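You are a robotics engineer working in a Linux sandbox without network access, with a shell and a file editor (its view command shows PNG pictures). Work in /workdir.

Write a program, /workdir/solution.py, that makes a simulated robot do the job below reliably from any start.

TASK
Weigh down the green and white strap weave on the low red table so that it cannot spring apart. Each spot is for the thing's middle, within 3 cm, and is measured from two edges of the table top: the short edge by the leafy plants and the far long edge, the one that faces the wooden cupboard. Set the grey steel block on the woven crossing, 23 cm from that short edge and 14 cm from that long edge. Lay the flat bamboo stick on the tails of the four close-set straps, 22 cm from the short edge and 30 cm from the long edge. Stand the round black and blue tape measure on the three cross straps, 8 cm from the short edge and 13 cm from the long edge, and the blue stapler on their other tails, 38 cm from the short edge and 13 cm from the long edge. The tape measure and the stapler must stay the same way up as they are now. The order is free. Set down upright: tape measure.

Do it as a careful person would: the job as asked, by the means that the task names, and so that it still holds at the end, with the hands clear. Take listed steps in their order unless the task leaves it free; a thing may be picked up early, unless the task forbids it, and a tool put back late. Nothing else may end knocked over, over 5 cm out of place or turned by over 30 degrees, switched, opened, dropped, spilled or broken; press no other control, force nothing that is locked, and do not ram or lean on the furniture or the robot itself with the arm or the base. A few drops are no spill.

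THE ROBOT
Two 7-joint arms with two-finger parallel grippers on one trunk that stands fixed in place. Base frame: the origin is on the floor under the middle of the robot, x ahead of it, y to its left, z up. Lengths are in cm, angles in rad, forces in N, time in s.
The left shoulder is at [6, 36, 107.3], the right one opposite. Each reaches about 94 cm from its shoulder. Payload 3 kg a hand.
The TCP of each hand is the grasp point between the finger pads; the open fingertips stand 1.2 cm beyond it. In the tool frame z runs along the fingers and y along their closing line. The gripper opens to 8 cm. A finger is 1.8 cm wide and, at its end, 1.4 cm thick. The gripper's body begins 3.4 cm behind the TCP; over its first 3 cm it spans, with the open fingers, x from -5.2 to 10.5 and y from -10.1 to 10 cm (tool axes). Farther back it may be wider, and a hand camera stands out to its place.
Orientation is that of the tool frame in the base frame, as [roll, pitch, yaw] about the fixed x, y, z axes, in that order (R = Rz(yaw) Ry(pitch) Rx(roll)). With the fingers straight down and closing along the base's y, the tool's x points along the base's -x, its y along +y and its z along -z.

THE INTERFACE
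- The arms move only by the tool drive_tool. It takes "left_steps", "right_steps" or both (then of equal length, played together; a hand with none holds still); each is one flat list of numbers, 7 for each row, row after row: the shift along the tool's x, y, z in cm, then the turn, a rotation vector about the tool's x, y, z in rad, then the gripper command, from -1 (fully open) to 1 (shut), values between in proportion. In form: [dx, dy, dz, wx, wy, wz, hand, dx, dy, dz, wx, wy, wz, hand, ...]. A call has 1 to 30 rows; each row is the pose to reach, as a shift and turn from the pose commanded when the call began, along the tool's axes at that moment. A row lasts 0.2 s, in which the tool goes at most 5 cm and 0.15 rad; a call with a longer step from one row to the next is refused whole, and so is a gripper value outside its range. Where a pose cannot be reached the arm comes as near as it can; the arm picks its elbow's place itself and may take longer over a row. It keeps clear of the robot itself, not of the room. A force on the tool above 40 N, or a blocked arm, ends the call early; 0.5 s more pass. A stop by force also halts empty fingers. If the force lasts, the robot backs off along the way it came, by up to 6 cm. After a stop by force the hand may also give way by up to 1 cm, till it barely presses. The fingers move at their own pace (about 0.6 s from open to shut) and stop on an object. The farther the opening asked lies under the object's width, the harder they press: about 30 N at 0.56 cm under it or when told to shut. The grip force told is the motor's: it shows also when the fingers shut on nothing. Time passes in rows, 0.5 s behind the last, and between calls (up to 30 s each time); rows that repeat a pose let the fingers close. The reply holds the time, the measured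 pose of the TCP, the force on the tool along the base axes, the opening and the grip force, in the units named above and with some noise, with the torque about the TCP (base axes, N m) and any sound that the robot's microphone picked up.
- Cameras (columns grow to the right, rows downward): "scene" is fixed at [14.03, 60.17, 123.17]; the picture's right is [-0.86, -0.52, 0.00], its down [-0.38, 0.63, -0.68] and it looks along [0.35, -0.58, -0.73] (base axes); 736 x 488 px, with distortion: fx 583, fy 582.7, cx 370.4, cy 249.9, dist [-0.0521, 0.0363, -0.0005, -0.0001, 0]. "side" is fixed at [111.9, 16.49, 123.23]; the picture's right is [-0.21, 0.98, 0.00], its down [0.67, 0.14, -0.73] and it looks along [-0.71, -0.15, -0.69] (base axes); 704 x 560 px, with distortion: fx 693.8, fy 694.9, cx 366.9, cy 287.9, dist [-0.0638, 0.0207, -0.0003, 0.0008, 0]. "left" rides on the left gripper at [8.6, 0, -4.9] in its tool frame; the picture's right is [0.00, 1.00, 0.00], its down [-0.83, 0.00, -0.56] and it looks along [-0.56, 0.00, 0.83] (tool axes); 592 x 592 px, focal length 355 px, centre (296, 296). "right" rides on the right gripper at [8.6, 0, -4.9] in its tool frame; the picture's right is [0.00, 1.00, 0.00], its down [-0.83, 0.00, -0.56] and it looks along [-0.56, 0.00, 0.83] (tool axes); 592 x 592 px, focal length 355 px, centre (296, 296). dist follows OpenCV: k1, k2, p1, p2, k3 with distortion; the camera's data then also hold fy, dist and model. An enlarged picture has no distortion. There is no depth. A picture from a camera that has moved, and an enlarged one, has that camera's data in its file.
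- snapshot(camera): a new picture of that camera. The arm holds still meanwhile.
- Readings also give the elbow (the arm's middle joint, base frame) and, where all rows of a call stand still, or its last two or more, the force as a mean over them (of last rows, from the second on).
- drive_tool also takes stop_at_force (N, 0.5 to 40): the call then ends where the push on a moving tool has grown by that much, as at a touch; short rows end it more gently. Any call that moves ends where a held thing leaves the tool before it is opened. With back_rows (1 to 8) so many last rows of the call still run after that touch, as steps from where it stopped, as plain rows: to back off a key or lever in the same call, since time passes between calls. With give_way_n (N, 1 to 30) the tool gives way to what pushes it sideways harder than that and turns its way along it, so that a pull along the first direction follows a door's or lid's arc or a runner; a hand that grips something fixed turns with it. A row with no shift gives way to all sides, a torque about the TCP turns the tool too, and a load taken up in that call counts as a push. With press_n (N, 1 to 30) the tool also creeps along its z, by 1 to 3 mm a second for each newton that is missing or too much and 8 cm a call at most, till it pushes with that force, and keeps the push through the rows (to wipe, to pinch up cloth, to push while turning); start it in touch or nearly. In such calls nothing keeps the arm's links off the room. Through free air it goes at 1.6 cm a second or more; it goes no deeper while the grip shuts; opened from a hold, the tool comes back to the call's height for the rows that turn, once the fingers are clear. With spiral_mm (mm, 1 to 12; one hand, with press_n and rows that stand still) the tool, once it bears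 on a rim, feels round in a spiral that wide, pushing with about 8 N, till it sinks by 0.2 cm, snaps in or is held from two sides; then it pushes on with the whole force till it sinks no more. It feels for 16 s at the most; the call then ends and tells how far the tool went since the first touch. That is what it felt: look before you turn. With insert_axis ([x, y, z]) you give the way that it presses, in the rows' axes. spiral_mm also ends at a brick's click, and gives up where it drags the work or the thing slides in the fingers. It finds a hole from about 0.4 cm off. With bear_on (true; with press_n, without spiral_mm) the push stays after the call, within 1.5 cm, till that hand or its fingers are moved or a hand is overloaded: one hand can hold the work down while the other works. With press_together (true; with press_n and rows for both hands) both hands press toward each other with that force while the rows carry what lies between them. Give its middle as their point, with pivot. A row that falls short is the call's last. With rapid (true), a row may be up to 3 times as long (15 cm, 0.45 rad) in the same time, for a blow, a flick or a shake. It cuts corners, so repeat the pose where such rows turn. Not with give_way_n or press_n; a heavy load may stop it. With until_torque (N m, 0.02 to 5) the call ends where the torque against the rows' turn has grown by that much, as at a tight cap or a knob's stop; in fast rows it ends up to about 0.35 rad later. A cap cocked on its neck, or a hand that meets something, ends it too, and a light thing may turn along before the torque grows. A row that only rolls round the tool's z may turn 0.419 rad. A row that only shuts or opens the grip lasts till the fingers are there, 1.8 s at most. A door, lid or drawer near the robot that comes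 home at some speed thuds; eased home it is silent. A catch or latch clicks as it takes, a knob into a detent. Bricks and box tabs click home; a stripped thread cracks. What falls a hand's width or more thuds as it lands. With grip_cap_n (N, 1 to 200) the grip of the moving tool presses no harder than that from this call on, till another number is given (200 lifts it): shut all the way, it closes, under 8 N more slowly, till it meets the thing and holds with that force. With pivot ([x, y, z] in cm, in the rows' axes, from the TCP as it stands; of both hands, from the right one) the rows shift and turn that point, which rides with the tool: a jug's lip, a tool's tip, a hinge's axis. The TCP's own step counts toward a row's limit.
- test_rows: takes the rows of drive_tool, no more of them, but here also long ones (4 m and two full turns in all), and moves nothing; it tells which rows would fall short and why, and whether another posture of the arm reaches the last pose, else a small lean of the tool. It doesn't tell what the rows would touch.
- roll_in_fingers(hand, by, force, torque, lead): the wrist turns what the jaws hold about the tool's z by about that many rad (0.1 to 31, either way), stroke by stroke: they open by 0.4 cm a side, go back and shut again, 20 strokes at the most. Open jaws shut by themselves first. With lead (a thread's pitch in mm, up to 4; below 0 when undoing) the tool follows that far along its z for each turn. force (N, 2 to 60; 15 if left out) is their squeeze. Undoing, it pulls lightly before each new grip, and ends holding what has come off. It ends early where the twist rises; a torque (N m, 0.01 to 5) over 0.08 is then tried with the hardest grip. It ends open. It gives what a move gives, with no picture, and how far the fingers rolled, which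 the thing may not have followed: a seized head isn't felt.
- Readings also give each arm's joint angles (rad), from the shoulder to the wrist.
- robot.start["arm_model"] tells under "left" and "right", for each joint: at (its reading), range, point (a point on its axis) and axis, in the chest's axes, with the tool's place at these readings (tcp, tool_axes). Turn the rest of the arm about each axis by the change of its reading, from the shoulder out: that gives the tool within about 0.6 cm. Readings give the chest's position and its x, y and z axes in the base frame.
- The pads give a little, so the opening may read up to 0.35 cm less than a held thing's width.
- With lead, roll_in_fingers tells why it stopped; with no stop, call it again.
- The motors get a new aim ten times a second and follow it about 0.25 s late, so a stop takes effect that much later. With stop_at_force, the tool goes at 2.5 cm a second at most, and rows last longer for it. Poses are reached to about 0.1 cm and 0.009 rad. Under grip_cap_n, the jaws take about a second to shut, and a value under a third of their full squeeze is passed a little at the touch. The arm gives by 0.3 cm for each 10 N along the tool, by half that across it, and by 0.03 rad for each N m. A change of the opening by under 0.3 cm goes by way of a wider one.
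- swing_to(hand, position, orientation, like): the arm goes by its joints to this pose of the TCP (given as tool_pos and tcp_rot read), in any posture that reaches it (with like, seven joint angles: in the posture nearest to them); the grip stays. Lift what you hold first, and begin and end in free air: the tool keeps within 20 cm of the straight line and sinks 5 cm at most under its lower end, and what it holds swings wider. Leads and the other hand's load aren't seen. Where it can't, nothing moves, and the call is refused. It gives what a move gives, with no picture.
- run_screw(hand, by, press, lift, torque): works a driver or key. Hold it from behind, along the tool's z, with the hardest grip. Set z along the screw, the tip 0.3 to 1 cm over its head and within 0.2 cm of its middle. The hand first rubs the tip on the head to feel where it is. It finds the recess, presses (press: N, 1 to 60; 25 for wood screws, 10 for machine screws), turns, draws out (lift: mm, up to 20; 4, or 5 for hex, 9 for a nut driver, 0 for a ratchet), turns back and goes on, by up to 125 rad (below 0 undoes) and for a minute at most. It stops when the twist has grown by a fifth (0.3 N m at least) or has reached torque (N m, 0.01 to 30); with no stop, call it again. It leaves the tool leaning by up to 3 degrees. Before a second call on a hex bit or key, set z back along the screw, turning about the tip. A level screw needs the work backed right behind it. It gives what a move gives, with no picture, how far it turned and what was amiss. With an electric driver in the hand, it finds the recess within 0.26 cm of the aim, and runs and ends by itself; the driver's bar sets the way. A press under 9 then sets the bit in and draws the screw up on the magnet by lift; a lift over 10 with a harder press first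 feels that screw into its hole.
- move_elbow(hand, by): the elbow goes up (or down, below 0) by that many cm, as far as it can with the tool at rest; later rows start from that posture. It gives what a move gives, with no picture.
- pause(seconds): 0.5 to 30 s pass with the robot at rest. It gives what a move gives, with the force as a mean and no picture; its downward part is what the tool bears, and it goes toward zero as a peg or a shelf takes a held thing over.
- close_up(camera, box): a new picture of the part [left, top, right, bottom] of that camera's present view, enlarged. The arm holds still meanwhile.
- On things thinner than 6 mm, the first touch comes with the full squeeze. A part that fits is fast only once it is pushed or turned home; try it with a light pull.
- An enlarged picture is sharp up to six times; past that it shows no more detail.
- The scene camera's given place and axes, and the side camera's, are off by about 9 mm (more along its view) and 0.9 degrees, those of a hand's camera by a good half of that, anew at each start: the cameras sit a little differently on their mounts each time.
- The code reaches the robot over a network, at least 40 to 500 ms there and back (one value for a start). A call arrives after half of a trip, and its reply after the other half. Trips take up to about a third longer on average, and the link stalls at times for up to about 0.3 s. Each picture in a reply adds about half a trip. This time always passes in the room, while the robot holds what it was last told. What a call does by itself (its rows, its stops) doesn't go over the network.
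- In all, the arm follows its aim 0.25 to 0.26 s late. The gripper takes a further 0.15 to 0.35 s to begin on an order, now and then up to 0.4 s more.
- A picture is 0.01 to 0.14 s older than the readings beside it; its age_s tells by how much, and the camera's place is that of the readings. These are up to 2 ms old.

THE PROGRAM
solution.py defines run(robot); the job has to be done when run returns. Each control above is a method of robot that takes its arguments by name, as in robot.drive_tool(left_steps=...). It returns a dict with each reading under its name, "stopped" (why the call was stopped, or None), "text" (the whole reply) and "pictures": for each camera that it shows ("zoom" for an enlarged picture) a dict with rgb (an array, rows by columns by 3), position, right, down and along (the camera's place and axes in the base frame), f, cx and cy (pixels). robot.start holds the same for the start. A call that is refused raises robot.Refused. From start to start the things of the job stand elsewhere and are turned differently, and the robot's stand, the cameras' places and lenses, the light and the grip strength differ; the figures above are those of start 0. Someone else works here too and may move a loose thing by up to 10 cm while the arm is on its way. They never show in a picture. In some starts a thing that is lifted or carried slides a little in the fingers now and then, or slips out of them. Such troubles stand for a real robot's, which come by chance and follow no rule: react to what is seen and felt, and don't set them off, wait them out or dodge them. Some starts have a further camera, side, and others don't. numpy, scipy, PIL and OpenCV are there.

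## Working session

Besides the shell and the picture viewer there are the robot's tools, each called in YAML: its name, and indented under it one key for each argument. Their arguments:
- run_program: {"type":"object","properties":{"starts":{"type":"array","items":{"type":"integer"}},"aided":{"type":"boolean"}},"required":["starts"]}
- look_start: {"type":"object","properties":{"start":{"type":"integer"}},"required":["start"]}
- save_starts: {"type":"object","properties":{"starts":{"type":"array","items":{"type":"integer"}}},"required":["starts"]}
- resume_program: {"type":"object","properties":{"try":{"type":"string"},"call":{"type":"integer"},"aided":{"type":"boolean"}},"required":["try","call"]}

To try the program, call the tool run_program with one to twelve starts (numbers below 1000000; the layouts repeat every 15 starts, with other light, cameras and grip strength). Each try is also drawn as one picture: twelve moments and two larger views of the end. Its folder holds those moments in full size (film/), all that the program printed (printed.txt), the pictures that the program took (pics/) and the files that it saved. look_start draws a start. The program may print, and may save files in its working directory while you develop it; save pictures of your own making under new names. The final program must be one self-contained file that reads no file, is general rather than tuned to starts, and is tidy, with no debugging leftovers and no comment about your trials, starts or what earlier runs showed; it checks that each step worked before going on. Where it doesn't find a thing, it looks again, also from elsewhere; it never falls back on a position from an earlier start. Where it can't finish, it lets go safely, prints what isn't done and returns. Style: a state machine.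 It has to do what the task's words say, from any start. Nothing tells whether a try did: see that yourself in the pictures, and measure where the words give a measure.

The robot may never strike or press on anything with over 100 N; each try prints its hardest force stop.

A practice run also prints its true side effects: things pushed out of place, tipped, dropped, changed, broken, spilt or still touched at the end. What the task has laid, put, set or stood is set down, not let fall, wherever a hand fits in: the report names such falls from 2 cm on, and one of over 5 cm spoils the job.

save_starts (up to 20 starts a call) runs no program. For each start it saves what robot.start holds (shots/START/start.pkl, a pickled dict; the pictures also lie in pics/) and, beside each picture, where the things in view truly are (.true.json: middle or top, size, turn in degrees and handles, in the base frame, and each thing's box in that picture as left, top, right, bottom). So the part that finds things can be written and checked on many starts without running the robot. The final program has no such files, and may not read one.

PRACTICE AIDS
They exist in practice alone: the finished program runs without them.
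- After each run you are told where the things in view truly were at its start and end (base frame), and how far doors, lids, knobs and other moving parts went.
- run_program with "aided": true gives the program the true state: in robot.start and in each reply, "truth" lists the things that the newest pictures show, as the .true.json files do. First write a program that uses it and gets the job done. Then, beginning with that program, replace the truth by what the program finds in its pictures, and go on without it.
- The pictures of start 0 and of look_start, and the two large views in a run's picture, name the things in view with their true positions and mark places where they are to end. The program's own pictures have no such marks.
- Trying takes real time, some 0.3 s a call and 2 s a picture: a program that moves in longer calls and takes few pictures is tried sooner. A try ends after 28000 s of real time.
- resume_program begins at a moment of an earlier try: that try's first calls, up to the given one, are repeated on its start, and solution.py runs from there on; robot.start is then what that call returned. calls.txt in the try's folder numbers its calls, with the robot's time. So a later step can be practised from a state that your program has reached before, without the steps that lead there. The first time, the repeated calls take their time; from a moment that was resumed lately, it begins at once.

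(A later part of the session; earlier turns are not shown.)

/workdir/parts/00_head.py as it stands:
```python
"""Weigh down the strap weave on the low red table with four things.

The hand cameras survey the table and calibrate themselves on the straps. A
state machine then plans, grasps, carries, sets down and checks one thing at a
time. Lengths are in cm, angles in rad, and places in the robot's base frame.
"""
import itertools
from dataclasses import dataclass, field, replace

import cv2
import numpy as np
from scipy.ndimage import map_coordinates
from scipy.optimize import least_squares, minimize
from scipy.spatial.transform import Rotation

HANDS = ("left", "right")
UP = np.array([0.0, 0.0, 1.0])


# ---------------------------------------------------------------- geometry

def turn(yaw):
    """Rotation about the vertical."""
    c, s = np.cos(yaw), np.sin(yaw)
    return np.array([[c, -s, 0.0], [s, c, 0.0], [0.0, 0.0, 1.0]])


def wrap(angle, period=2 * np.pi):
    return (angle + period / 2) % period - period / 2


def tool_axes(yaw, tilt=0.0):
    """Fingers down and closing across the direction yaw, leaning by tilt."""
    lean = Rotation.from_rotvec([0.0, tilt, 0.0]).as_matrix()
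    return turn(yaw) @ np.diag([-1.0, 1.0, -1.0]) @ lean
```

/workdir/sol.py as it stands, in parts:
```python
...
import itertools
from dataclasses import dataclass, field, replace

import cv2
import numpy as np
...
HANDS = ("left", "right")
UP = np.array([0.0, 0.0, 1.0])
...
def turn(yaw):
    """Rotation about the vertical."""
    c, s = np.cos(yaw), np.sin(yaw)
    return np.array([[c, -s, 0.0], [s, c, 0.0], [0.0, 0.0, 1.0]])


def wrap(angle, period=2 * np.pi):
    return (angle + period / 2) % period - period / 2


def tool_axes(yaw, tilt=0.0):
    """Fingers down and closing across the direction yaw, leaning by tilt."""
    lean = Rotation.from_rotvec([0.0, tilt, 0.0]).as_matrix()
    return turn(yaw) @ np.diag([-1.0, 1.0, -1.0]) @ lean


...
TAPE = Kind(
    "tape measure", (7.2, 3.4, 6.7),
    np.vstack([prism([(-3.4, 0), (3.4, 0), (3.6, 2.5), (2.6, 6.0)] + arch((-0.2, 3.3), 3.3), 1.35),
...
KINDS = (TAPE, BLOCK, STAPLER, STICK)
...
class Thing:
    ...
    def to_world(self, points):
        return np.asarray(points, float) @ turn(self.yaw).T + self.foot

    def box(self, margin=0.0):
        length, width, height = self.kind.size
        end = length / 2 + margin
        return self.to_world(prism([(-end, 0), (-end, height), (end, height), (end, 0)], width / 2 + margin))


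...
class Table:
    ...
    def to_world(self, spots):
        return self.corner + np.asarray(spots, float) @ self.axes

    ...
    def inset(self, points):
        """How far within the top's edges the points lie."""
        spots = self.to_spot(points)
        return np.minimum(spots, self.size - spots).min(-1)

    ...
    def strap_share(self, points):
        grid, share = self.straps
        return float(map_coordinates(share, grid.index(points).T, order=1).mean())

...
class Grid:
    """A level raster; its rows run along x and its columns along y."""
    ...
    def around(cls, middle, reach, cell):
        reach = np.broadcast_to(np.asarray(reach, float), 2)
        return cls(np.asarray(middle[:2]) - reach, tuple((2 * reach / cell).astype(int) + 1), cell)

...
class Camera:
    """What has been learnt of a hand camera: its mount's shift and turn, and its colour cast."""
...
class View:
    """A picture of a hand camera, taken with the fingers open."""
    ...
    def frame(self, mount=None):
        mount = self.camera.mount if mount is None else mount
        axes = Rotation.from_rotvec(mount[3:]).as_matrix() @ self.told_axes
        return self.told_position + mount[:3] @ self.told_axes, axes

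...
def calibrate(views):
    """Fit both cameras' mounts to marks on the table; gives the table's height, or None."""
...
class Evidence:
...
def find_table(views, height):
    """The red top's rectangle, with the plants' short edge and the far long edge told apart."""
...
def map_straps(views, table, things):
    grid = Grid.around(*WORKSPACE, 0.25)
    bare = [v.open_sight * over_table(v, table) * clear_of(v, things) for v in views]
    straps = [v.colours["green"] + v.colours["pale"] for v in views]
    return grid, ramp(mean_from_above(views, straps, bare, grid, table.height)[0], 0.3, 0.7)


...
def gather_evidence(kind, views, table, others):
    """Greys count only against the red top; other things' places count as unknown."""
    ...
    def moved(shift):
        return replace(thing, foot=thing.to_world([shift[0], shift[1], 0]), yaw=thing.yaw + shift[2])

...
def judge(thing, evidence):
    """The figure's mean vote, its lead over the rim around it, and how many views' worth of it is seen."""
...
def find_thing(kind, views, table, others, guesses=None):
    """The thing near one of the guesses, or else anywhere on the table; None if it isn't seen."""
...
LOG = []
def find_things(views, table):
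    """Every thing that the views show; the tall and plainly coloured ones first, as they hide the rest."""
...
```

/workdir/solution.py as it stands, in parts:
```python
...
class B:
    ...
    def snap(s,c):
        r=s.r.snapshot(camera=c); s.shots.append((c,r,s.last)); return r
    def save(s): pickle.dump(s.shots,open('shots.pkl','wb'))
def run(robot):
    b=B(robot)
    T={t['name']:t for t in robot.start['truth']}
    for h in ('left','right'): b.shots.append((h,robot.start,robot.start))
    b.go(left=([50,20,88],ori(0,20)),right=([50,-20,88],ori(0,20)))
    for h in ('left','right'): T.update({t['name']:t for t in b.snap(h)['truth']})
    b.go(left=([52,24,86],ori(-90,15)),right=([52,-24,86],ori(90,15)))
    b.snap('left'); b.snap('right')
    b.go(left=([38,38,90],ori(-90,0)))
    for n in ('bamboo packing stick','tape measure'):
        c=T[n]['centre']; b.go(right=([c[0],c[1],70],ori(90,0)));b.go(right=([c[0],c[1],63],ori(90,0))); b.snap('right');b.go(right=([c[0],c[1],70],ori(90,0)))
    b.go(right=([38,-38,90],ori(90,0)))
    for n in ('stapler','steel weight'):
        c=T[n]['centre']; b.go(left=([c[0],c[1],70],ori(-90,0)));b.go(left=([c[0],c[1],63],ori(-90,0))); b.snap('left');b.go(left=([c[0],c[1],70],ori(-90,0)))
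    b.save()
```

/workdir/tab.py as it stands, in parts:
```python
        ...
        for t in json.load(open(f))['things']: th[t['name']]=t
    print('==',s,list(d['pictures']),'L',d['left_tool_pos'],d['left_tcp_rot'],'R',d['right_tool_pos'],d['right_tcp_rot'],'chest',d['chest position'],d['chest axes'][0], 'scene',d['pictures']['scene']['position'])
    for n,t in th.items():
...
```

```bash
cd /workdir; cat > parts/30_plan.py <<'E'

# ----------------------------------------------------------------- planning

FULL_GAP = 8.0
FINGERTIP = 1.2         # beyond the TCP
CARRY_LIFT = 3.0        # clears the curled-up strap ends
GOOD_ENOUGH = 1.5       # from its spot; the task allows 3
ROLL_MARGIN = 0.35      # kept from the limits of the last joint


class Reach:
    """Where one arm can hold its fingers straight down, from the robot's own arm model."""

    def __init__(self, start, hand):
        model = start["arm_model"][hand]
        joints = np.array(model["point"])
        self.side = 1.0 if hand == "left" else -1.0
        self.shoulder = np.array(start["chest position"]) + joints[0] @ np.array(start["chest axes"])
        self.length = np.linalg.norm(joints[3] - joints[0]) + np.linalg.norm(joints[5] - joints[3])
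        self.wrist_aside = np.linalg.norm(np.cross(joints[6] - joints[5], model["axis"][6]))
        self.wrist_up = abs((np.array(model["tcp"]) - joints[5]) @ model["axis"][6])
        self.roll_range = model["range"][6]
        self.out_of_reach = []

    def bearing(self, position):
        away = position - self.shoulder
        return np.arctan2(away[1], away[0])

    def roll(self, position, yaw):
        """About the last joint's angle."""
        middle = np.mean(self.roll_range)
        return middle + wrap(self.side * (yaw - self.bearing(position)) - middle)

    def unwound(self, position, yaw):
        """The same yaw, counted so that turning to it keeps the last joint in its range."""
        return self.bearing(position) + self.side * self.roll(position, yaw)

    def strain(self, position, yaw=None):
        """0 for an easy pose, more near the arm's limits, infinite beyond them."""
        out = np.linalg.norm((position - self.shoulder)[:2])
        slack = self.length - np.hypot(out - self.wrist_aside, position[2] + self.wrist_up - self.shoulder[2])
        strain = max(0.0, 1 - slack / 5) + max(0.0, (32 - out) / 3)
        if yaw is None:
            return strain if slack > 1.3 else np.inf
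        roll = self.roll(position, yaw)
        room = min(roll - self.roll_range[0], self.roll_range[1] - roll)
        refused = any(np.linalg.norm((position - p)[:2]) < 3 and abs(wrap(yaw - y)) < 0.5
                      for p, y in self.out_of_reach)
        return strain + max(0.0, 1 - room) if slack > 1.3 and room > ROLL_MARGIN and not refused else np.inf


@dataclass(frozen=True)
class Grip:
    """Where the TCP sits on a thing, and the hand's yaw against the thing's."""
    along: float
    height: float
    twist: float

    def pose(self, thing):
        return thing.to_world([self.along, 0, self.height]), thing.yaw + self.twist


@dataclass(frozen=True, eq=False)
class Move:
    hand: str
    grip: Grip
    thing: Thing
    target: Thing
    cost: float


def hand_boxes(gap):
    """Low and high corners, in the tool frame, of the gripper's body and of its tapering fingers."""
    boxes = [((-5.2, -10.1, -40), (10.5, 10.1, -3.4))]
    for depth, thickness in ((FINGERTIP, 1.75), (0.0, 2.25), (-1.5, 2.7)):
        boxes.append(((-1.05, -gap / 2 - thickness, -40), (1.05, gap / 2 + thickness, depth)))
    return np.array(boxes)


def held_box(kind, grip):
    length, width, _ = kind.size
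    middle = -grip.along * -np.cos(grip.twist)
    return np.array([((middle - length / 2, -width / 2, -40), (middle + length / 2, width / 2, grip.height))])


def top_points(thing):
    length, width, height = thing.kind.size
    along, across = (np.linspace(-side / 2, side / 2, int(side) + 2) for side in (length, width))
    return thing.to_world([(a, b, height) for a in along for b in across])


def obstacles(table, others):
    """Points on top of the other things, and along the plants."""
    plants = table.to_world([(-6.5, v) for v in np.arange(-10, table.size[1] + 10, 2.0)]) + 12 * UP
    return np.vstack([plants] + [top_points(thing) for thing in others])


def clearance(boxes, position, yaw, points):
    local = ((points - position) @ (turn(yaw) * (-1, 1, -1)))[:, None]
    return np.maximum(boxes[:, 0] - local, local - boxes[:, 1]).max(-1).min()


def free_gap(grip, thing, points):
    """The widest useful opening that fits beside the thing, and the cost of being cramped."""
    for margin, room, cost in ((1.0, 0.6, 0.0), (0.7, 0.35, 0.7), (0.45, 0.2, 2.5)):
        gap = thing.kind.grip_width + 2 * margin
        if clearance(hand_boxes(gap), *grip.pose(thing), points) > room:
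            return gap, cost
    return None, np.inf


def grips(kind):
    """Every way to hold this kind of thing, with how much worse than the best it is."""
    for shift in np.linspace(-kind.leeway, kind.leeway, 13 if kind.leeway > 2 else 5):
        for rank, height in enumerate(kind.grip_heights):
            for twist in (0.0, np.pi):
                yield Grip(kind.balance + shift, height, twist), abs(shift) * (0.1 + 0.2 * kind.weight) + rank


class Planner:
    """Chooses the order, the hand, the grip and the way, and rests a thing on the way if it has to."""

    def __init__(self, table, reaches):
        self.table, self.reaches = table, reaches

    def placed(self, thing):
        return self.table.miss(thing) < GOOD_ENOUGH

    def next_move(self, things):
        """The first move of the shortest plan that ends with everything on its spot, or None."""
        for rests in range(3):
            plan = self._search(things, rests, set())
            if plan:
                return plan[0]
        moves = (self.best_move(t, self.table.goal(t.kind), things) for t in things.values() if not self.placed(t))
        return next(filter(None, moves), None)

    def _search(self, things, rests, dead_ends):
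        todo = [things[kind] for kind in KINDS if kind in things and not self.placed(things[kind])]
        key = (rests, *(tuple(np.round(thing.foot)) for thing in things.values()))
        if not todo:
            return []
        if key in dead_ends:
            return None
        direct = ((self.best_move(thing, self.table.goal(thing.kind), things), 0) for thing in todo)
        aside = ((move, 1) for thing in (todo if rests else []) for move in self._resting_moves(thing, things))
        for move, spent in itertools.chain(direct, aside):
            if move:
                later = self._search({**things, move.thing.kind: move.target}, rests - spent, dead_ends)
                if later is not None:
                    return [move] + later
        dead_ends.add(key)
        return None

    def _resting_moves(self, thing, things):
        """Moves to a few free places from where one hand can take the thing on to its spot."""
        table, kind = self.table, thing.kind
        goal = table.goal(kind)
        others = [other for other in things.values() if other.kind is not kind]
        taken = np.vstack([top_points(other) for other in others] + [[table.corner]])
        wanted = np.vstack([top_points(table.goal(k)) for k in KINDS if k is not kind])
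        outline = np.array([((-kind.size[0] / 2, -kind.size[1] / 2, -40), (kind.size[0] / 2, kind.size[1] / 2, 40))])
        options = []
        for spot in itertools.product(*(np.arange(4, side - 3, 2.0) for side in table.size)):
            foot = table.to_world(spot)
            strain = sum(min(r.strain(foot + UP) + r.strain(end.foot + UP) for r in self.reaches.values())
                         for end in (thing, goal))
            if not np.isfinite(strain) or np.linalg.norm(foot - thing.foot) < 3:
                continue
            for yaw in (table.yaw, table.yaw + np.pi / 2):
                rest = Thing(kind, foot, yaw)
                room = clearance(outline, foot, yaw, taken)
                if room > 2 and table.inset(rest.box()).min() > 2:
                    way = np.linalg.norm(foot - thing.foot) + np.linalg.norm(goal.foot - foot)
                    cost = (0.1 * way + 2 * strain + 0.4 * max(0, 6 - room) + abs(np.sin(yaw - goal.yaw))
                            + 0.5 * max(0, 3 - clearance(outline, foot, yaw, wanted))
                            + 4 * table.strap_share(top_points(rest)))
                    options.append((cost, rest))
        tried = []
        for _, rest in sorted(options, key=lambda option: option[0]):
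            if len(tried) < 5 and all(np.linalg.norm(rest.foot - foot) > 5 for foot in tried):
                tried.append(rest.foot)
                yield self.best_move(thing, rest, things)

    def best_move(self, thing, target, things, hands=HANDS, twist=None):
        """The easiest way for one hand to bring the thing to the target, either end first; or None."""
        kind = thing.kind
        points = obstacles(self.table, [other for other in things.values() if other.kind is not kind])
        if clearance(held_box(kind, Grip(0.0, 0.0, 0.0)), target.foot, target.yaw, points) < 0.5:
            return None
        best = None
        for grip, cost in sorted(grips(kind), key=lambda option: option[1]):
            if best and cost >= best.cost:
                break
            if twist not in (None, grip.twist):
                continue
            cost += free_gap(grip, thing, points)[1] + self._strap_risk(grip, thing)
            for end in (target, replace(target, yaw=target.yaw + np.pi)) if np.isfinite(cost) else ():
                cramped = free_gap(grip, end, points)[1]
                for hand in hands:
                    reach, poses = self.reaches[hand], (grip.pose(thing), grip.pose(end))
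                    total = (cost + cramped + sum(reach.strain(*pose) for pose in poses)
                             + 0.3 * abs(reach.unwound(*poses[0]) - reach.unwound(*poses[1]))
                             + 0.15 * sum(abs(reach.roll(*pose) + 0.5) for pose in poses))
                    if total < (best.cost if best else np.inf):
                        best = Move(hand, grip, thing, end, total)
        return best

    def _strap_risk(self, grip, thing):
        """Fingertips that close just over the top might pinch a strap."""
        if grip.height - FINGERTIP > 0.4:
            return 0.0
        swept = [(grip.along + a, side * b, 0) for a in np.linspace(-1.3, 1.3, 7)
                 for b in np.linspace(1.4, 3.2, 5) for side in (-1, 1)]
        return 8 * self.table.strap_share(thing.to_world(swept))

    def route(self, move, things):
        """Poses from over the thing to over its target: low round the others, or else above them."""
        kind, reach = move.thing.kind, self.reaches[move.hand]
        others = [other for other in things.values() if other.kind is not kind]
        points = obstacles(self.table, others)
        boxes = np.vstack([hand_boxes(kind.grip_width), held_box(kind, move.grip)])
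        (start, first), (end, last) = ((p, reach.unwound(p, yaw))
                                       for p, yaw in map(move.grip.pose, (move.thing, move.target)))
        spots = itertools.product(*(np.arange(5, side - 4, 3.0) for side in self.table.size))
        vias = [self.table.to_world(spot) + move.grip.height * UP for spot in spots]
        vias = [(start + end) / 2] + [via for via in vias if np.isfinite(reach.strain(via))]
        vias.sort(key=lambda via: np.linalg.norm(via - start) + np.linalg.norm(via - end))
        turnings = ((0.5, 0.5), (0, 0), (1, 1), (0, 1)) if abs(last - first) > 0.2 else ((0.5, 0.5),)

        def free(poses, room):
            ends = [min(clearance(boxes, *pose, points) - 0.1, room) for pose in (poses[0], poses[-1])]
            for position, yaw in between(poses, 1.5, 0.15):
                needed = min(room, *(gap + 0.15 * np.linalg.norm(position - pose[0])
                                     for gap, pose in zip(ends, (poses[0], poses[-1]))))
                if clearance(boxes, position, yaw, points) < max(needed, 0.1):
                    return False
            return True

        lifts = sorted({CARRY_LIFT} | {max(CARRY_LIFT, other.kind.size[2] + 1.6) for other in others})
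        for lift in lifts:
            for via, shares in itertools.product(vias[:120], turnings):
                poses = [(start, first), *((via, first + s * (last - first)) for s in shares), (end, last)]
                poses = [(position + lift * UP, yaw) for position, yaw in poses]
                if free(poses, 1.4):
                    return poses
        return [(start + lifts[-1] * UP, first), (end + lifts[-1] * UP, last)]


def between(poses, step, swing):
    """Poses (a position and any angles) along the given ones, at most a step and a swing apart."""
    for (start, *first), (end, *last) in zip(poses, poses[1:]):
        change = np.subtract(last, first)
        count = int(np.ceil(max(np.linalg.norm(end - start) / step, np.linalg.norm(change) / swing) - 1e-9))
        for share in np.arange(1, count + 1) / max(count, 1):
            yield (start + share * (end - start), *(first + share * change))

E
cat > parts/40_arm.py <<'E'

# -------------------------------------------------------------------- arms

class Arm:
    """One arm: what it was last told, and what it last reported."""

    def __init__(self, robot, hand):
        self.robot, self.hand = robot, hand
        self.reach, self.camera = Reach(robot.start, hand), Camera()
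        self.reply, self.gap_asked = robot.start, FULL_GAP
        self.adopt_measured_pose()

    def reading(self, name):
        return np.array(self.reply[f"{self.hand}_{name}"], float)

    @property
    def position(self):
        return self.reading("tool_pos")

    @property
    def gap(self):
        return float(self.reading("finger_gap"))

    def adopt_measured_pose(self):
        self.axes = Rotation.from_euler("xyz", self.reading("tcp_rot")).as_matrix()
        yaw = np.arctan2(-self.axes[0, 1], self.axes[1, 1])
        tilt = np.arcsin(self.axes[2, 0])
        self.aim = (self.position, self.reach.unwound(self.position, yaw), tilt)

    def pose(self, position, yaw, tilt=0.0):
        position = np.asarray(position, float)
        return position, self.reach.unwound(position, yaw), tilt

    def rows(self, poses):
        """Poses as the flat list of rows that the robot takes."""
        rows = [[*(position - self.aim[0]) @ self.axes,
                 *Rotation.from_matrix(self.axes.T @ tool_axes(yaw, tilt)).as_rotvec(),
                 1 - 2 * self.gap_asked / FULL_GAP] for position, yaw, tilt in poses]
        return [float(value) for row in rows for value in row]

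    def can_reach(self, poses):
        steps = self.rows(list(between([self.aim, *poses], 60.0, 1.2)))
        return "would fall short" not in self.robot.test_rows(**{f"{self.hand}_steps": steps})["text"]

    def go(self, *poses, step=4.0, swing=0.13, **options):
        """Move through the poses; gives why the robot stopped, or None."""
        return drive({self: list(between([self.aim, *poses], step, swing)) or [poses[-1]]}, **options)

    def go_to_height(self, height, **options):
        position, yaw, tilt = self.aim
        return self.go((np.array([*position[:2], height]), yaw, tilt), **options)

    def set_gap(self, gap):
        self.gap_asked = float(np.clip(gap, 0.0, FULL_GAP))
        return drive({self: [self.aim] * 2})

    def load(self):
        """The weight that hangs on the tool at rest."""
        self.reply = self.robot.pause(seconds=0.5)
        return -float(self.reading("force")[2])

    def look(self):
        return View(self.camera, self.robot.snapshot(camera=self.hand)["pictures"][self.hand])


def drive(ways, **options):
    """Play one list of poses for each of the arms, together; gives why the robot stopped, or None."""
    for first in range(0, max(map(len, ways.values())), 22):
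        count = min(22, max(map(len, ways.values())) - first)
        parts = {arm: (poses + poses[-1:] * (first + count))[first:first + count] for arm, poses in ways.items()}
        robot = next(iter(ways)).robot
        reply = robot.drive_tool(**{f"{arm.hand}_steps": arm.rows(part) for arm, part in parts.items()}, **options)
        for arm, part in parts.items():
            arm.reply, arm.aim, arm.axes = reply, part[-1], tool_axes(*part[-1][1:])
            if reply["stopped"] or np.linalg.norm(arm.position - arm.aim[0]) > 0.8:
                arm.adopt_measured_pose()
        if reply["stopped"]:
            return reply["stopped"]
    return None

E
cat > parts/50_job.py <<'E'

# ----------------------------------------------------------------- the job

class State(Enum):
    SURVEY = auto()
    FIND = auto()
    PLAN = auto()
    APPROACH = auto()
    GRASP = auto()
    CARRY = auto()
    SET_DOWN = auto()
    INSPECT = auto()
    RECOVER = auto()
    FINISH = auto()
    ENDED = auto()


TRAVEL_HEIGHT = 15.0    # of an empty hand over the table
LOOK_HEIGHT = 11.0
MOST_MOVES = 24


class Job:
    """The state machine; each state's method does its step, checks it and names the next state."""

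    def __init__(self, robot):
        self.robot = robot
        self.arms = {hand: Arm(robot, hand) for hand in HANDS}
        self.views = [View(arm.camera, robot.start["pictures"][hand])
                      for hand, arm in self.arms.items() if hand in robot.start["pictures"]]
        self.table = self.planner = self.move = self.route = None
        self.things, self.all_just_seen = {}, False
        self.surveys = self.moves = 0

    def run(self):
        state = State.SURVEY
        while state is not State.ENDED:
            state = getattr(self, state.name.lower())()

    @property
    def arm(self):
        return self.arms[self.move.hand]

    # Looking around

    def look_from(self, x, y, out, height, yaw, tilt):
        """A picture from each hand, the two standing mirrored about the line y."""
        ways = {}
        for arm in self.arms.values():
            side = arm.reach.side
            pose = arm.pose((x, y + side * out, height), -side * np.radians(yaw), np.radians(tilt))
            ways[arm] = list(between([arm.aim, pose], 4.0, 0.13)) + [pose] * 2
        drive(ways)
        return [arm.look() for arm in self.arms.values()]

    def park_pose(self, arm):
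        """Out of the other arm's way, with the camera on the table."""
        x, y, _ = arm.reach.shoulder
        return arm.pose((x + 33, y, self.table.height + 37), -arm.reach.side * np.radians(70))

    def survey(self):
        """Calibrate the hand cameras and measure the table; on failure, again from elsewhere."""
        x, y = ((50, 0), (42, 0), (56, 5), (48, -6))[self.surveys]
        self.surveys += 1
        height = self.arms["left"].reach.shoulder[2] - 20
        self.views += self.look_from(x, y, 20, height, 0, 22) + self.look_from(x + 2, y, 24, height - 2, 90, 15)
        level = calibrate(self.views[-10:])
        self.table = level and find_table(self.views[2:] or self.views, level)
        if self.table:
            self.planner = Planner(self.table, {hand: arm.reach for hand, arm in self.arms.items()})
            self.views = self.views[-4:]
            return State.FIND
        return State.SURVEY if self.surveys < 4 else State.FINISH

    def find(self):
        """Find all four things from above, looking from further places while one is missing."""
        x, y, _ = self.table.to_world(self.table.size / 2)
        views, self.views = self.views, []
        outlooks = [(-2, 24, 34, 90, 15), (-4, 19, 36, 0, 22), (4, 22, 28, 60, 20), (-12, 22, 28, 45, 12)]
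        while True:
            self.things = find_things(views, self.table) if views else {}
            if len(self.things) == len(KINDS) or not outlooks:
                break
            ahead, out, height, yaw, tilt = outlooks.pop(0)
            views = views[-2:] + self.look_from(x + ahead, y, out, self.table.height + height, yaw, tilt)
        self.table.straps = map_straps(views, self.table, self.things.values())
        self.all_just_seen = True
        return State.PLAN

    def confirm(self, kind, view):
        """The thing as a close view shows it near where it is believed to be, or None."""
        thing = self.things[kind]
        in_front = [other for other in self.things.values() if other.kind is not kind and hides(other, thing, view)]
        return find_thing(kind, [view], self.table, in_front, [thing])

    # Moving one thing

    def plan(self):
        """Choose the next move, or end once a fresh look shows nothing left that can be done."""
        self.move = self.planner.next_move(self.things) if self.moves < MOST_MOVES else None
        if self.move is None:
            return State.FINISH if self.all_just_seen else State.FIND
        self.moves += 1
        return State.APPROACH

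    def approach(self):
        """Hover over the thing and make sure that it, and the others, are still where they were."""
        arm, kind = self.arm, self.move.thing.kind
        other = next(a for a in self.arms.values() if a is not arm)
        self.all_just_seen = False
        if np.linalg.norm(other.aim[0] - self.park_pose(other)[0]) > 1:
            other.go(self.park_pose(other))
        position, yaw = self.move.grip.pose(self.move.thing)
        hover, look = (arm.pose((*position[:2], self.table.height + h), yaw) for h in (TRAVEL_HEIGHT, LOOK_HEIGHT))
        ends = [self.move.grip.pose(end) for end in (self.move.thing, self.move.target)]
        for count in (1, 2):
            if not arm.can_reach([hover] + [arm.pose(*end) for end in ends[:count]]):
                arm.reach.out_of_reach.append(ends[count - 1])
                return State.PLAN
        if arm.go(hover, look):
            return State.RECOVER
        views = [arm.look(), other.look()]
        thing = self.confirm(kind, views[0])
        if thing is None or any(is_gone(t, self.things, views, self.table) for t in self.things.values()):
            print(f"Things are not where they were before taking the {kind.name}; looking again.")
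            return State.RECOVER
        shift = np.linalg.norm(thing.foot - self.things[kind].foot)
        self.things[kind] = thing
        move = self.planner.best_move(thing, self.move.target, self.things, [arm.hand], self.move.grip.twist)
        if move is None or shift > 1.5:
            return State.PLAN
        self.move, self.route = move, self.planner.route(move, self.things)
        return State.GRASP

    def grasp(self):
        """Lower the fingers beside the thing, shut them and check the width of what they hold."""
        arm, move, kind = self.arm, self.move, self.move.thing.kind
        points = obstacles(self.table, [t for t in self.things.values() if t.kind is not kind])
        arm.gap_asked, _ = free_gap(move.grip, move.thing, points)
        position, yaw = move.grip.pose(move.thing)
        above = arm.pose((*position[:2], self.table.height + LOOK_HEIGHT - 2), yaw)
        arm.go(above, step=0.5)
        if not self.reach_down(position[2], kind):
            print(f"The fingers met something on the way down to the {kind.name}.")
            return State.RECOVER
        arm.set_gap(kind.grip_width)
        arm.set_gap(0.0)
        if not self.holds():
            print(f"The fingers did not get the {kind.name}.")
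            return State.RECOVER
        return State.CARRY

    def reach_down(self, height, kind):
        """Down to the grip's height; for a flat thing, till just above where the fingertips feel the top."""
        arm = self.arm
        if height - FINGERTIP - self.table.height > 0.3:
            return not arm.go_to_height(height, step=0.5, stop_at_force=4.0)
        if arm.go_to_height(height + 0.9, step=0.5, stop_at_force=4.0):
            return False
        touched = arm.go_to_height(height - 0.9, step=0.09, stop_at_force=2.5)
        level = arm.position[2]
        arm.go_to_height(level + 0.12)
        return bool(touched) and level < height + kind.size[2] - 0.25

    def holds(self):
        return abs(self.arm.gap - self.move.thing.kind.grip_width + 0.1) < 0.6

    def carry(self):
        """Lift the thing and bring it over its target, stopping if it is lost."""
        arm = self.arm
        poses = [(position, yaw, 0.0) for position, yaw in self.route]
        stopped = arm.go(poses[0], step=0.6) or not self.holds() or arm.go(*poses[1:], step=1.6, swing=0.1)
        if stopped or not self.holds():
            print(f"The {self.move.thing.kind.name} was not brought over its place: {stopped}")
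            return State.RECOVER
        return State.SET_DOWN

    def lower_until_borne(self, height):
        """Lower the held thing gently to the table, which it should meet at about this TCP height."""
        arm, kind = self.arm, self.move.thing.kind
        push = 2.5 + 0.5 * kind.weight * (kind.weight > 5)
        return (arm.go_to_height(min(height + 1.2, arm.aim[0][2]), step=0.3, stop_at_force=push)
                or arm.go_to_height(height - 0.9, step=0.1, stop_at_force=push))

    def set_down(self):
        """Let go only when the table bears the thing."""
        arm, move, kind = self.arm, self.move, self.move.thing.kind
        touched = self.lower_until_borne(move.grip.pose(move.target)[0][2])
        if not touched or not self.holds():
            print(f"The {kind.name} was not felt to meet the table.")
            return State.RECOVER
        points = obstacles(self.table, [t for t in self.things.values() if t.kind is not kind])
        self.let_go(free_gap(move.grip, move.target, points)[0])
        self.things[kind] = move.target
        return State.INSPECT

    def let_go(self, gap):
        arm = self.arm
        arm.set_gap(arm.gap + 0.5)
        arm.set_gap(gap)
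        arm.go_to_height(self.table.height + LOOK_HEIGHT - 2, step=1.2)
        arm.gap_asked = FULL_GAP
        arm.go_to_height(self.table.height + LOOK_HEIGHT + 1, step=0.8)

    def inspect(self):
        """See where the thing really stands."""
        kind = self.move.thing.kind
        thing = self.confirm(kind, self.arm.look())
        self.arm.go_to_height(self.table.height + TRAVEL_HEIGHT)
        if thing is None:
            return State.FIND
        self.things[kind] = thing
        return State.PLAN

    def recover(self):
        """Put down whatever is held, rise clear and look at everything afresh."""
        arm = self.arm
        if arm.gap_asked == 0 and arm.gap > 0.8:
            self.lower_until_borne(self.table.height + self.move.grip.height)
            self.let_go(arm.gap + 1.4)
        arm.go_to_height(max(arm.aim[0][2], self.table.height + LOOK_HEIGHT), step=1.5)
        arm.gap_asked = FULL_GAP
        arm.go_to_height(max(arm.aim[0][2], self.table.height + TRAVEL_HEIGHT), step=1.0)
        return State.FIND

    def finish(self):
        """Clear the hands and tell how things stand."""
        if self.table is None:
            print("Not done: the red table was not found, so nothing was moved.")
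            return State.ENDED
        drive({arm: list(between([arm.aim, self.park_pose(arm)], 4.0, 0.13)) or [arm.aim]
               for arm in self.arms.values()})
        for kind in KINDS:
            if kind not in self.things:
                print(f"Not done: the {kind.name} was not found the right way up.")
            else:
                miss = self.table.miss(self.things[kind])
                print(f"{'Done' if miss <= 3 else 'Not done'}: the {kind.name} is {miss:.1f} cm from its spot.")
        return State.ENDED


def run(robot):
    Job(robot).run()
E
python3 - <<'E'
p='parts/00_head.py'; s=open(p).read()
s=s.replace("from dataclasses import dataclass, field, replace\n","from dataclasses import dataclass, field, replace\nfrom enum import Enum, auto\n"); open(p,'w').write(s)
p='parts/20_find.py'; s=open(p).read()
s+='''
def hides(other, thing, view):
    """Whether the other thing may stand between the camera and the thing."""
    eye = view.frame()[0]
    nearer = np.linalg.norm((other.foot - eye)[:2]) < np.linalg.norm((thing.foot - eye)[:2]) + thing.kind.size[0] / 2
    return nearer and other.kind.size[2] > 1


def is_gone(thing, things, views, table):
    """Whether the views show the thing's place well, and none shows the thing there."""
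    fills = []
    for view in views:
        in_front = [other for other in things.values() if other is not thing and hides(other, thing, view)]
        fill, _, seen = judge(thing, gather_evidence(thing.kind, [view], table, in_front))
        if seen > 0.5:
            fills.append(fill)
    LOG.append(("gone?", thing.kind.name, np.round(fills, 2)))
    return bool(fills) and max(fills) < 0.2

'''
open(p,'w').write(s)
E
cat > dev.py <<'E'


# ---- development harness (not part of the final program)
import pickle as _pk, time as _tm, builtins as _bi
_N={'tape measure':'tape','stapler':'stap','steel weight':'block','bamboo packing stick':'stick'}
class _Proxy:
    def __init__(s,r,log):
        s.r=r; s.start=r.start; s.Refused=r.Refused; s.log=log; s.shots=[(h,r.start,None) for h in HANDS]; s.n=0; s.prev={}
    def __getattr__(s,name):
        def call(**k):
            rep=getattr(s.r,name)(**k); s.n+=1
            line=f'{s.n} {name} '
            if name=='snapshot': s.shots.append((k['camera'],rep,s.n)); line+=k['camera']
            elif name=='test_rows': line+=rep['text'][:200]
            else:
                hs=[h for h in HANDS if h+'_steps' in k] or HANDS
                for h in hs:
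                    line+=f"{h[0]} n={len(k.get(h+'_steps',[]))//7} p={rep[h+'_tool_pos']} F={rep[h+'_force']} gap={rep[h+'_finger_gap']} gf={rep[h+'_grasp_force']} "
                    if len(hs)==1: line+=f"T={rep[h+'_wrist_torque']} "
                line+=f"t={rep['time_s']} {k.get('stop_at_force','')} {rep['stopped'] or ''} "+' '.join(f'{a}={rep[a]}' for a in rep if 'sound' in a or 'heard' in a)
            for t in rep.get('truth') or []:
                if t['name'] in _N or 'strap' in t['name'] or t['name']=='stapler arm':
                    v=(tuple(t['centre']),t.get('yaw'),t.get('tilt'),t.get('now')); o=s.prev.get(t['name'])
                    if o is None: s.prev[t['name']]=v
                    elif (np.abs(np.subtract(v[0],o[0])).max()>.25 or abs((v[2] or 0)-(o[2] or 0))>1 or abs((v[3] or 0)-(o[3] or 0))>.5) and not (t['name']=='stapler arm' and abs(v[3]-o[3])<.5):
                        line+=f" <{_N.get(t['name'],t['name'][:11])} {v[0]} y{v[1]} t{v[2]} {v[3] or ''}>"; s.prev[t['name']]=v
            s.log.write(line+'\n'); s.log.flush()
            return rep
        return call
def run(robot):
    log=open('log.txt','w'); p=_Proxy(robot,log); job=Job(p); t0=_tm.process_time()
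    def pr(*a): _bi.print(*a); log.write('PRINT '+' '.join(map(str,a))+'\n')
    globals()['print']=pr
    def wrap_(name):
        f=getattr(job,name)
        def g():
            log.write(f'== {name} cpu={_tm.process_time()-t0:.1f}\n'); r=f()
            for l in dict.fromkeys(map(str,globals().get('LOG',[]))): log.write('   LOG '+l.replace('np.float64','').replace('array','')+'\n')
            globals().get('LOG',[]).clear()
            if name in('find','inspect'): log.write('   things '+' '.join(f'{k.name}:{t.foot[:2].round(1)},{np.degrees(t.yaw):.0f},miss {job.table.miss(t):.1f};' for k,t in job.things.items())+f' h={job.table.height:.2f}\n')
            if name in('plan','approach') and job.move: m=job.move; log.write(f'   move {m.thing.kind.name} {m.hand} {m.grip} {m.thing.foot.round(2)} -> {m.target.foot.round(1)} yaw {np.degrees(m.target.yaw):.0f} cost {m.cost:.2f}\n')
            if name=='approach' and r is State.GRASP: log.write('   route '+' '.join(f'{q.round(1)},{np.degrees(y):.0f}' for q,y in job.route)+'\n')
            return r
        setattr(job,name,g)
    for st in State:
        if hasattr(job,st.name.lower()): wrap_(st.name.lower())
    try: job.run()
    finally: _pk.dump(p.shots,open('shots.pkl','wb'))
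E
cat > mk.sh <<'E'
cd /workdir; cat parts/*.py > sol.py; cat sol.py dev.py > solution.py; python3 -c "import solution"
E
sh mk.sh; cat > t_plan.py <<'E'
import sol as S,json,glob,pickle,numpy as np,time
N={S.TAPE:'tape measure',S.STAPLER:'stapler',S.BLOCK:'steel weight',S.STICK:'bamboo packing stick'}
st=pickle.load(open('shots/0/start.pkl','rb'))
def mk(c,yaw=88):
    ax=np.array([S.turn(np.radians(yaw))[:,0],S.turn(np.radians(yaw))[:,1]]); size=np.array([63.,44]); g=S.Grid.around(*S.WORKSPACE,1.)
    return S.Table(np.array([c[0],c[1],52.])-size/2@ax,ax,size,(g,np.zeros(g.shape)))
def sim(tb,things):
    P=S.Planner(tb,{h:S.Reach(st,h) for h in S.HANDS}); out=[]; t=time.time(); hi=0
    for i in range(10):
        m=P.next_move(things)
        if not m: break
        r=P.route(m,things); lift=r[0][0][2]-52-m.grip.height; hi=max(hi,lift)
        L=sum(np.linalg.norm(a[0]-b[0]) for a,b in zip(r,r[1:]))
        out.append(f"{m.thing.kind.name.split()[-1][:5]}{'' if P.placed(m.target) else '*'}:{m.hand[0]},a{m.grip.along:.1f},c{m.cost:.1f},z{lift:.0f},L{L:.0f}")
        things={**things,m.thing.kind:m.target}
    return all(P.placed(t) for t in things.values()),round(time.time()-t,1),hi,out
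if __name__=='__main__':
  for s in range(15):
    T={}
    for f in glob.glob(f'shots/{s}/pics/*.true.json'):
        for t in json.load(open(f))['things']: T[t['name']]=t
    things={k:S.Thing(k,np.array([*T[n]['centre'][:2],52.]),np.radians(90)) for k,n in N.items()}
    r=sim(mk(T['low table']['centre']),things); print(s,*r[:2],*r[3])
E
python3 t_plan.py
```

```text
0 True 0.2 measu:r,a0.0,c0.6,z3,L33 block:l,a0.0,c0.6,z3,L36 stapl:l,a0.5,c0.7,z3,L31 stick:l,a0.0,c0.1,z3,L18
1 True 2.5 measu:r,a0.0,c1.3,z3,L34 stapl:l,a0.5,c0.7,z3,L47 stick:r,a0.0,c0.2,z3,L14 block*:l,a0.8,c2.8,z3,L23 block:r,a0.0,c0.2,z3,L6
2 True 7.2 stick:r,a0.0,c0.2,z3,L17 stapl*:l,a0.5,c1.4,z3,L26 measu:r,a0.0,c0.6,z3,L36 block:r,a0.0,c0.7,z3,L22 stapl:l,a0.5,c0.4,z3,L20
3 True 0.1 measu:r,a0.0,c0.6,z3,L38 block:l,a0.0,c0.4,z3,L35 stapl:r,a0.5,c0.7,z3,L27 stick:l,a0.0,c0.0,z3,L11
4 True 1.9 measu:r,a0.0,c0.6,z3,L36 stapl:l,a0.5,c0.7,z3,L9 stick:l,a0.0,c0.0,z3,L11 block*:l,a0.0,c0.2,z3,L9 block:r,a0.8,c2.4,z3,L36
5 True 0.5 measu:r,a0.0,c0.6,z3,L32 stapl:l,a1.3,c1.2,z3,L41 block:r,a0.8,c1.7,z3,L36 stick:l,a0.0,c0.0,z3,L13
6 True 6.4 stapl:l,a0.5,c1.4,z4,L16 block:l,a1.6,c5.0,z8,L25 measu*:l,a0.0,c0.7,z3,L5 stick:r,a0.0,c0.2,z3,L16 measu:r,a0.0,c0.3,z3,L35
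7 True 0.9 measu:r,a0.0,c0.6,z3,L34 stick:l,a6.0,c0.9,z3,L15 stapl:r,a0.5,c0.7,z3,L19 block:l,a0.0,c0.2,z8,L35
8 True 0.9 stapl:l,a3.0,c2.2,z8,L20 measu:r,a0.0,c0.6,z3,L36 block:r,a0.0,c0.1,z3,L46 stick:r,a0.0,c0.2,z3,L12
9 True 2.2 measu:r,a0.0,c0.6,z3,L34 stapl:l,a0.5,c0.6,z3,L26 stick:r,a0.0,c0.4,z3,L18 block*:l,a0.0,c0.2,z3,L12 block:r,a0.8,c2.4,z3,L36
10 True 0.1 measu:r,a0.0,c3.1,z3,L29 block:l,a0.0,c0.2,z3,L35 stapl:l,a0.5,c0.6,z3,L25 stick:l,a0.0,c0.1,z3,L11
11 True 0.4 measu:r,a0.0,c0.6,z3,L29 stapl:l,a0.5,c1.4,z3,L28 block:r,a0.0,c0.1,z3,L44 stick:l,a0.0,c0.1,z3,L13
12 True 0.3 measu:r,a0.0,c0.6,z3,L41 block:l,a0.8,c3.0,z3,L19 stapl:r,a0.5,c0.7,z3,L30 stick:l,a2.0,c0.4,z3,L19
13 True 0.6 measu:r,a0.0,c0.6,z3,L31 stapl:l,a0.5,c0.7,z3,L30 block:l,a0.0,c0.6,z3,L38 stick:r,a0.0,c0.2,z3,L15
14 True 0.1 measu:r,a0.0,c0.6,z3,L39 block:l,a0.0,c0.8,z3,L18 stapl:r,a0.5,c0.7,z3,L27 stick:l,a0.0,c0.0,z3,L14
```

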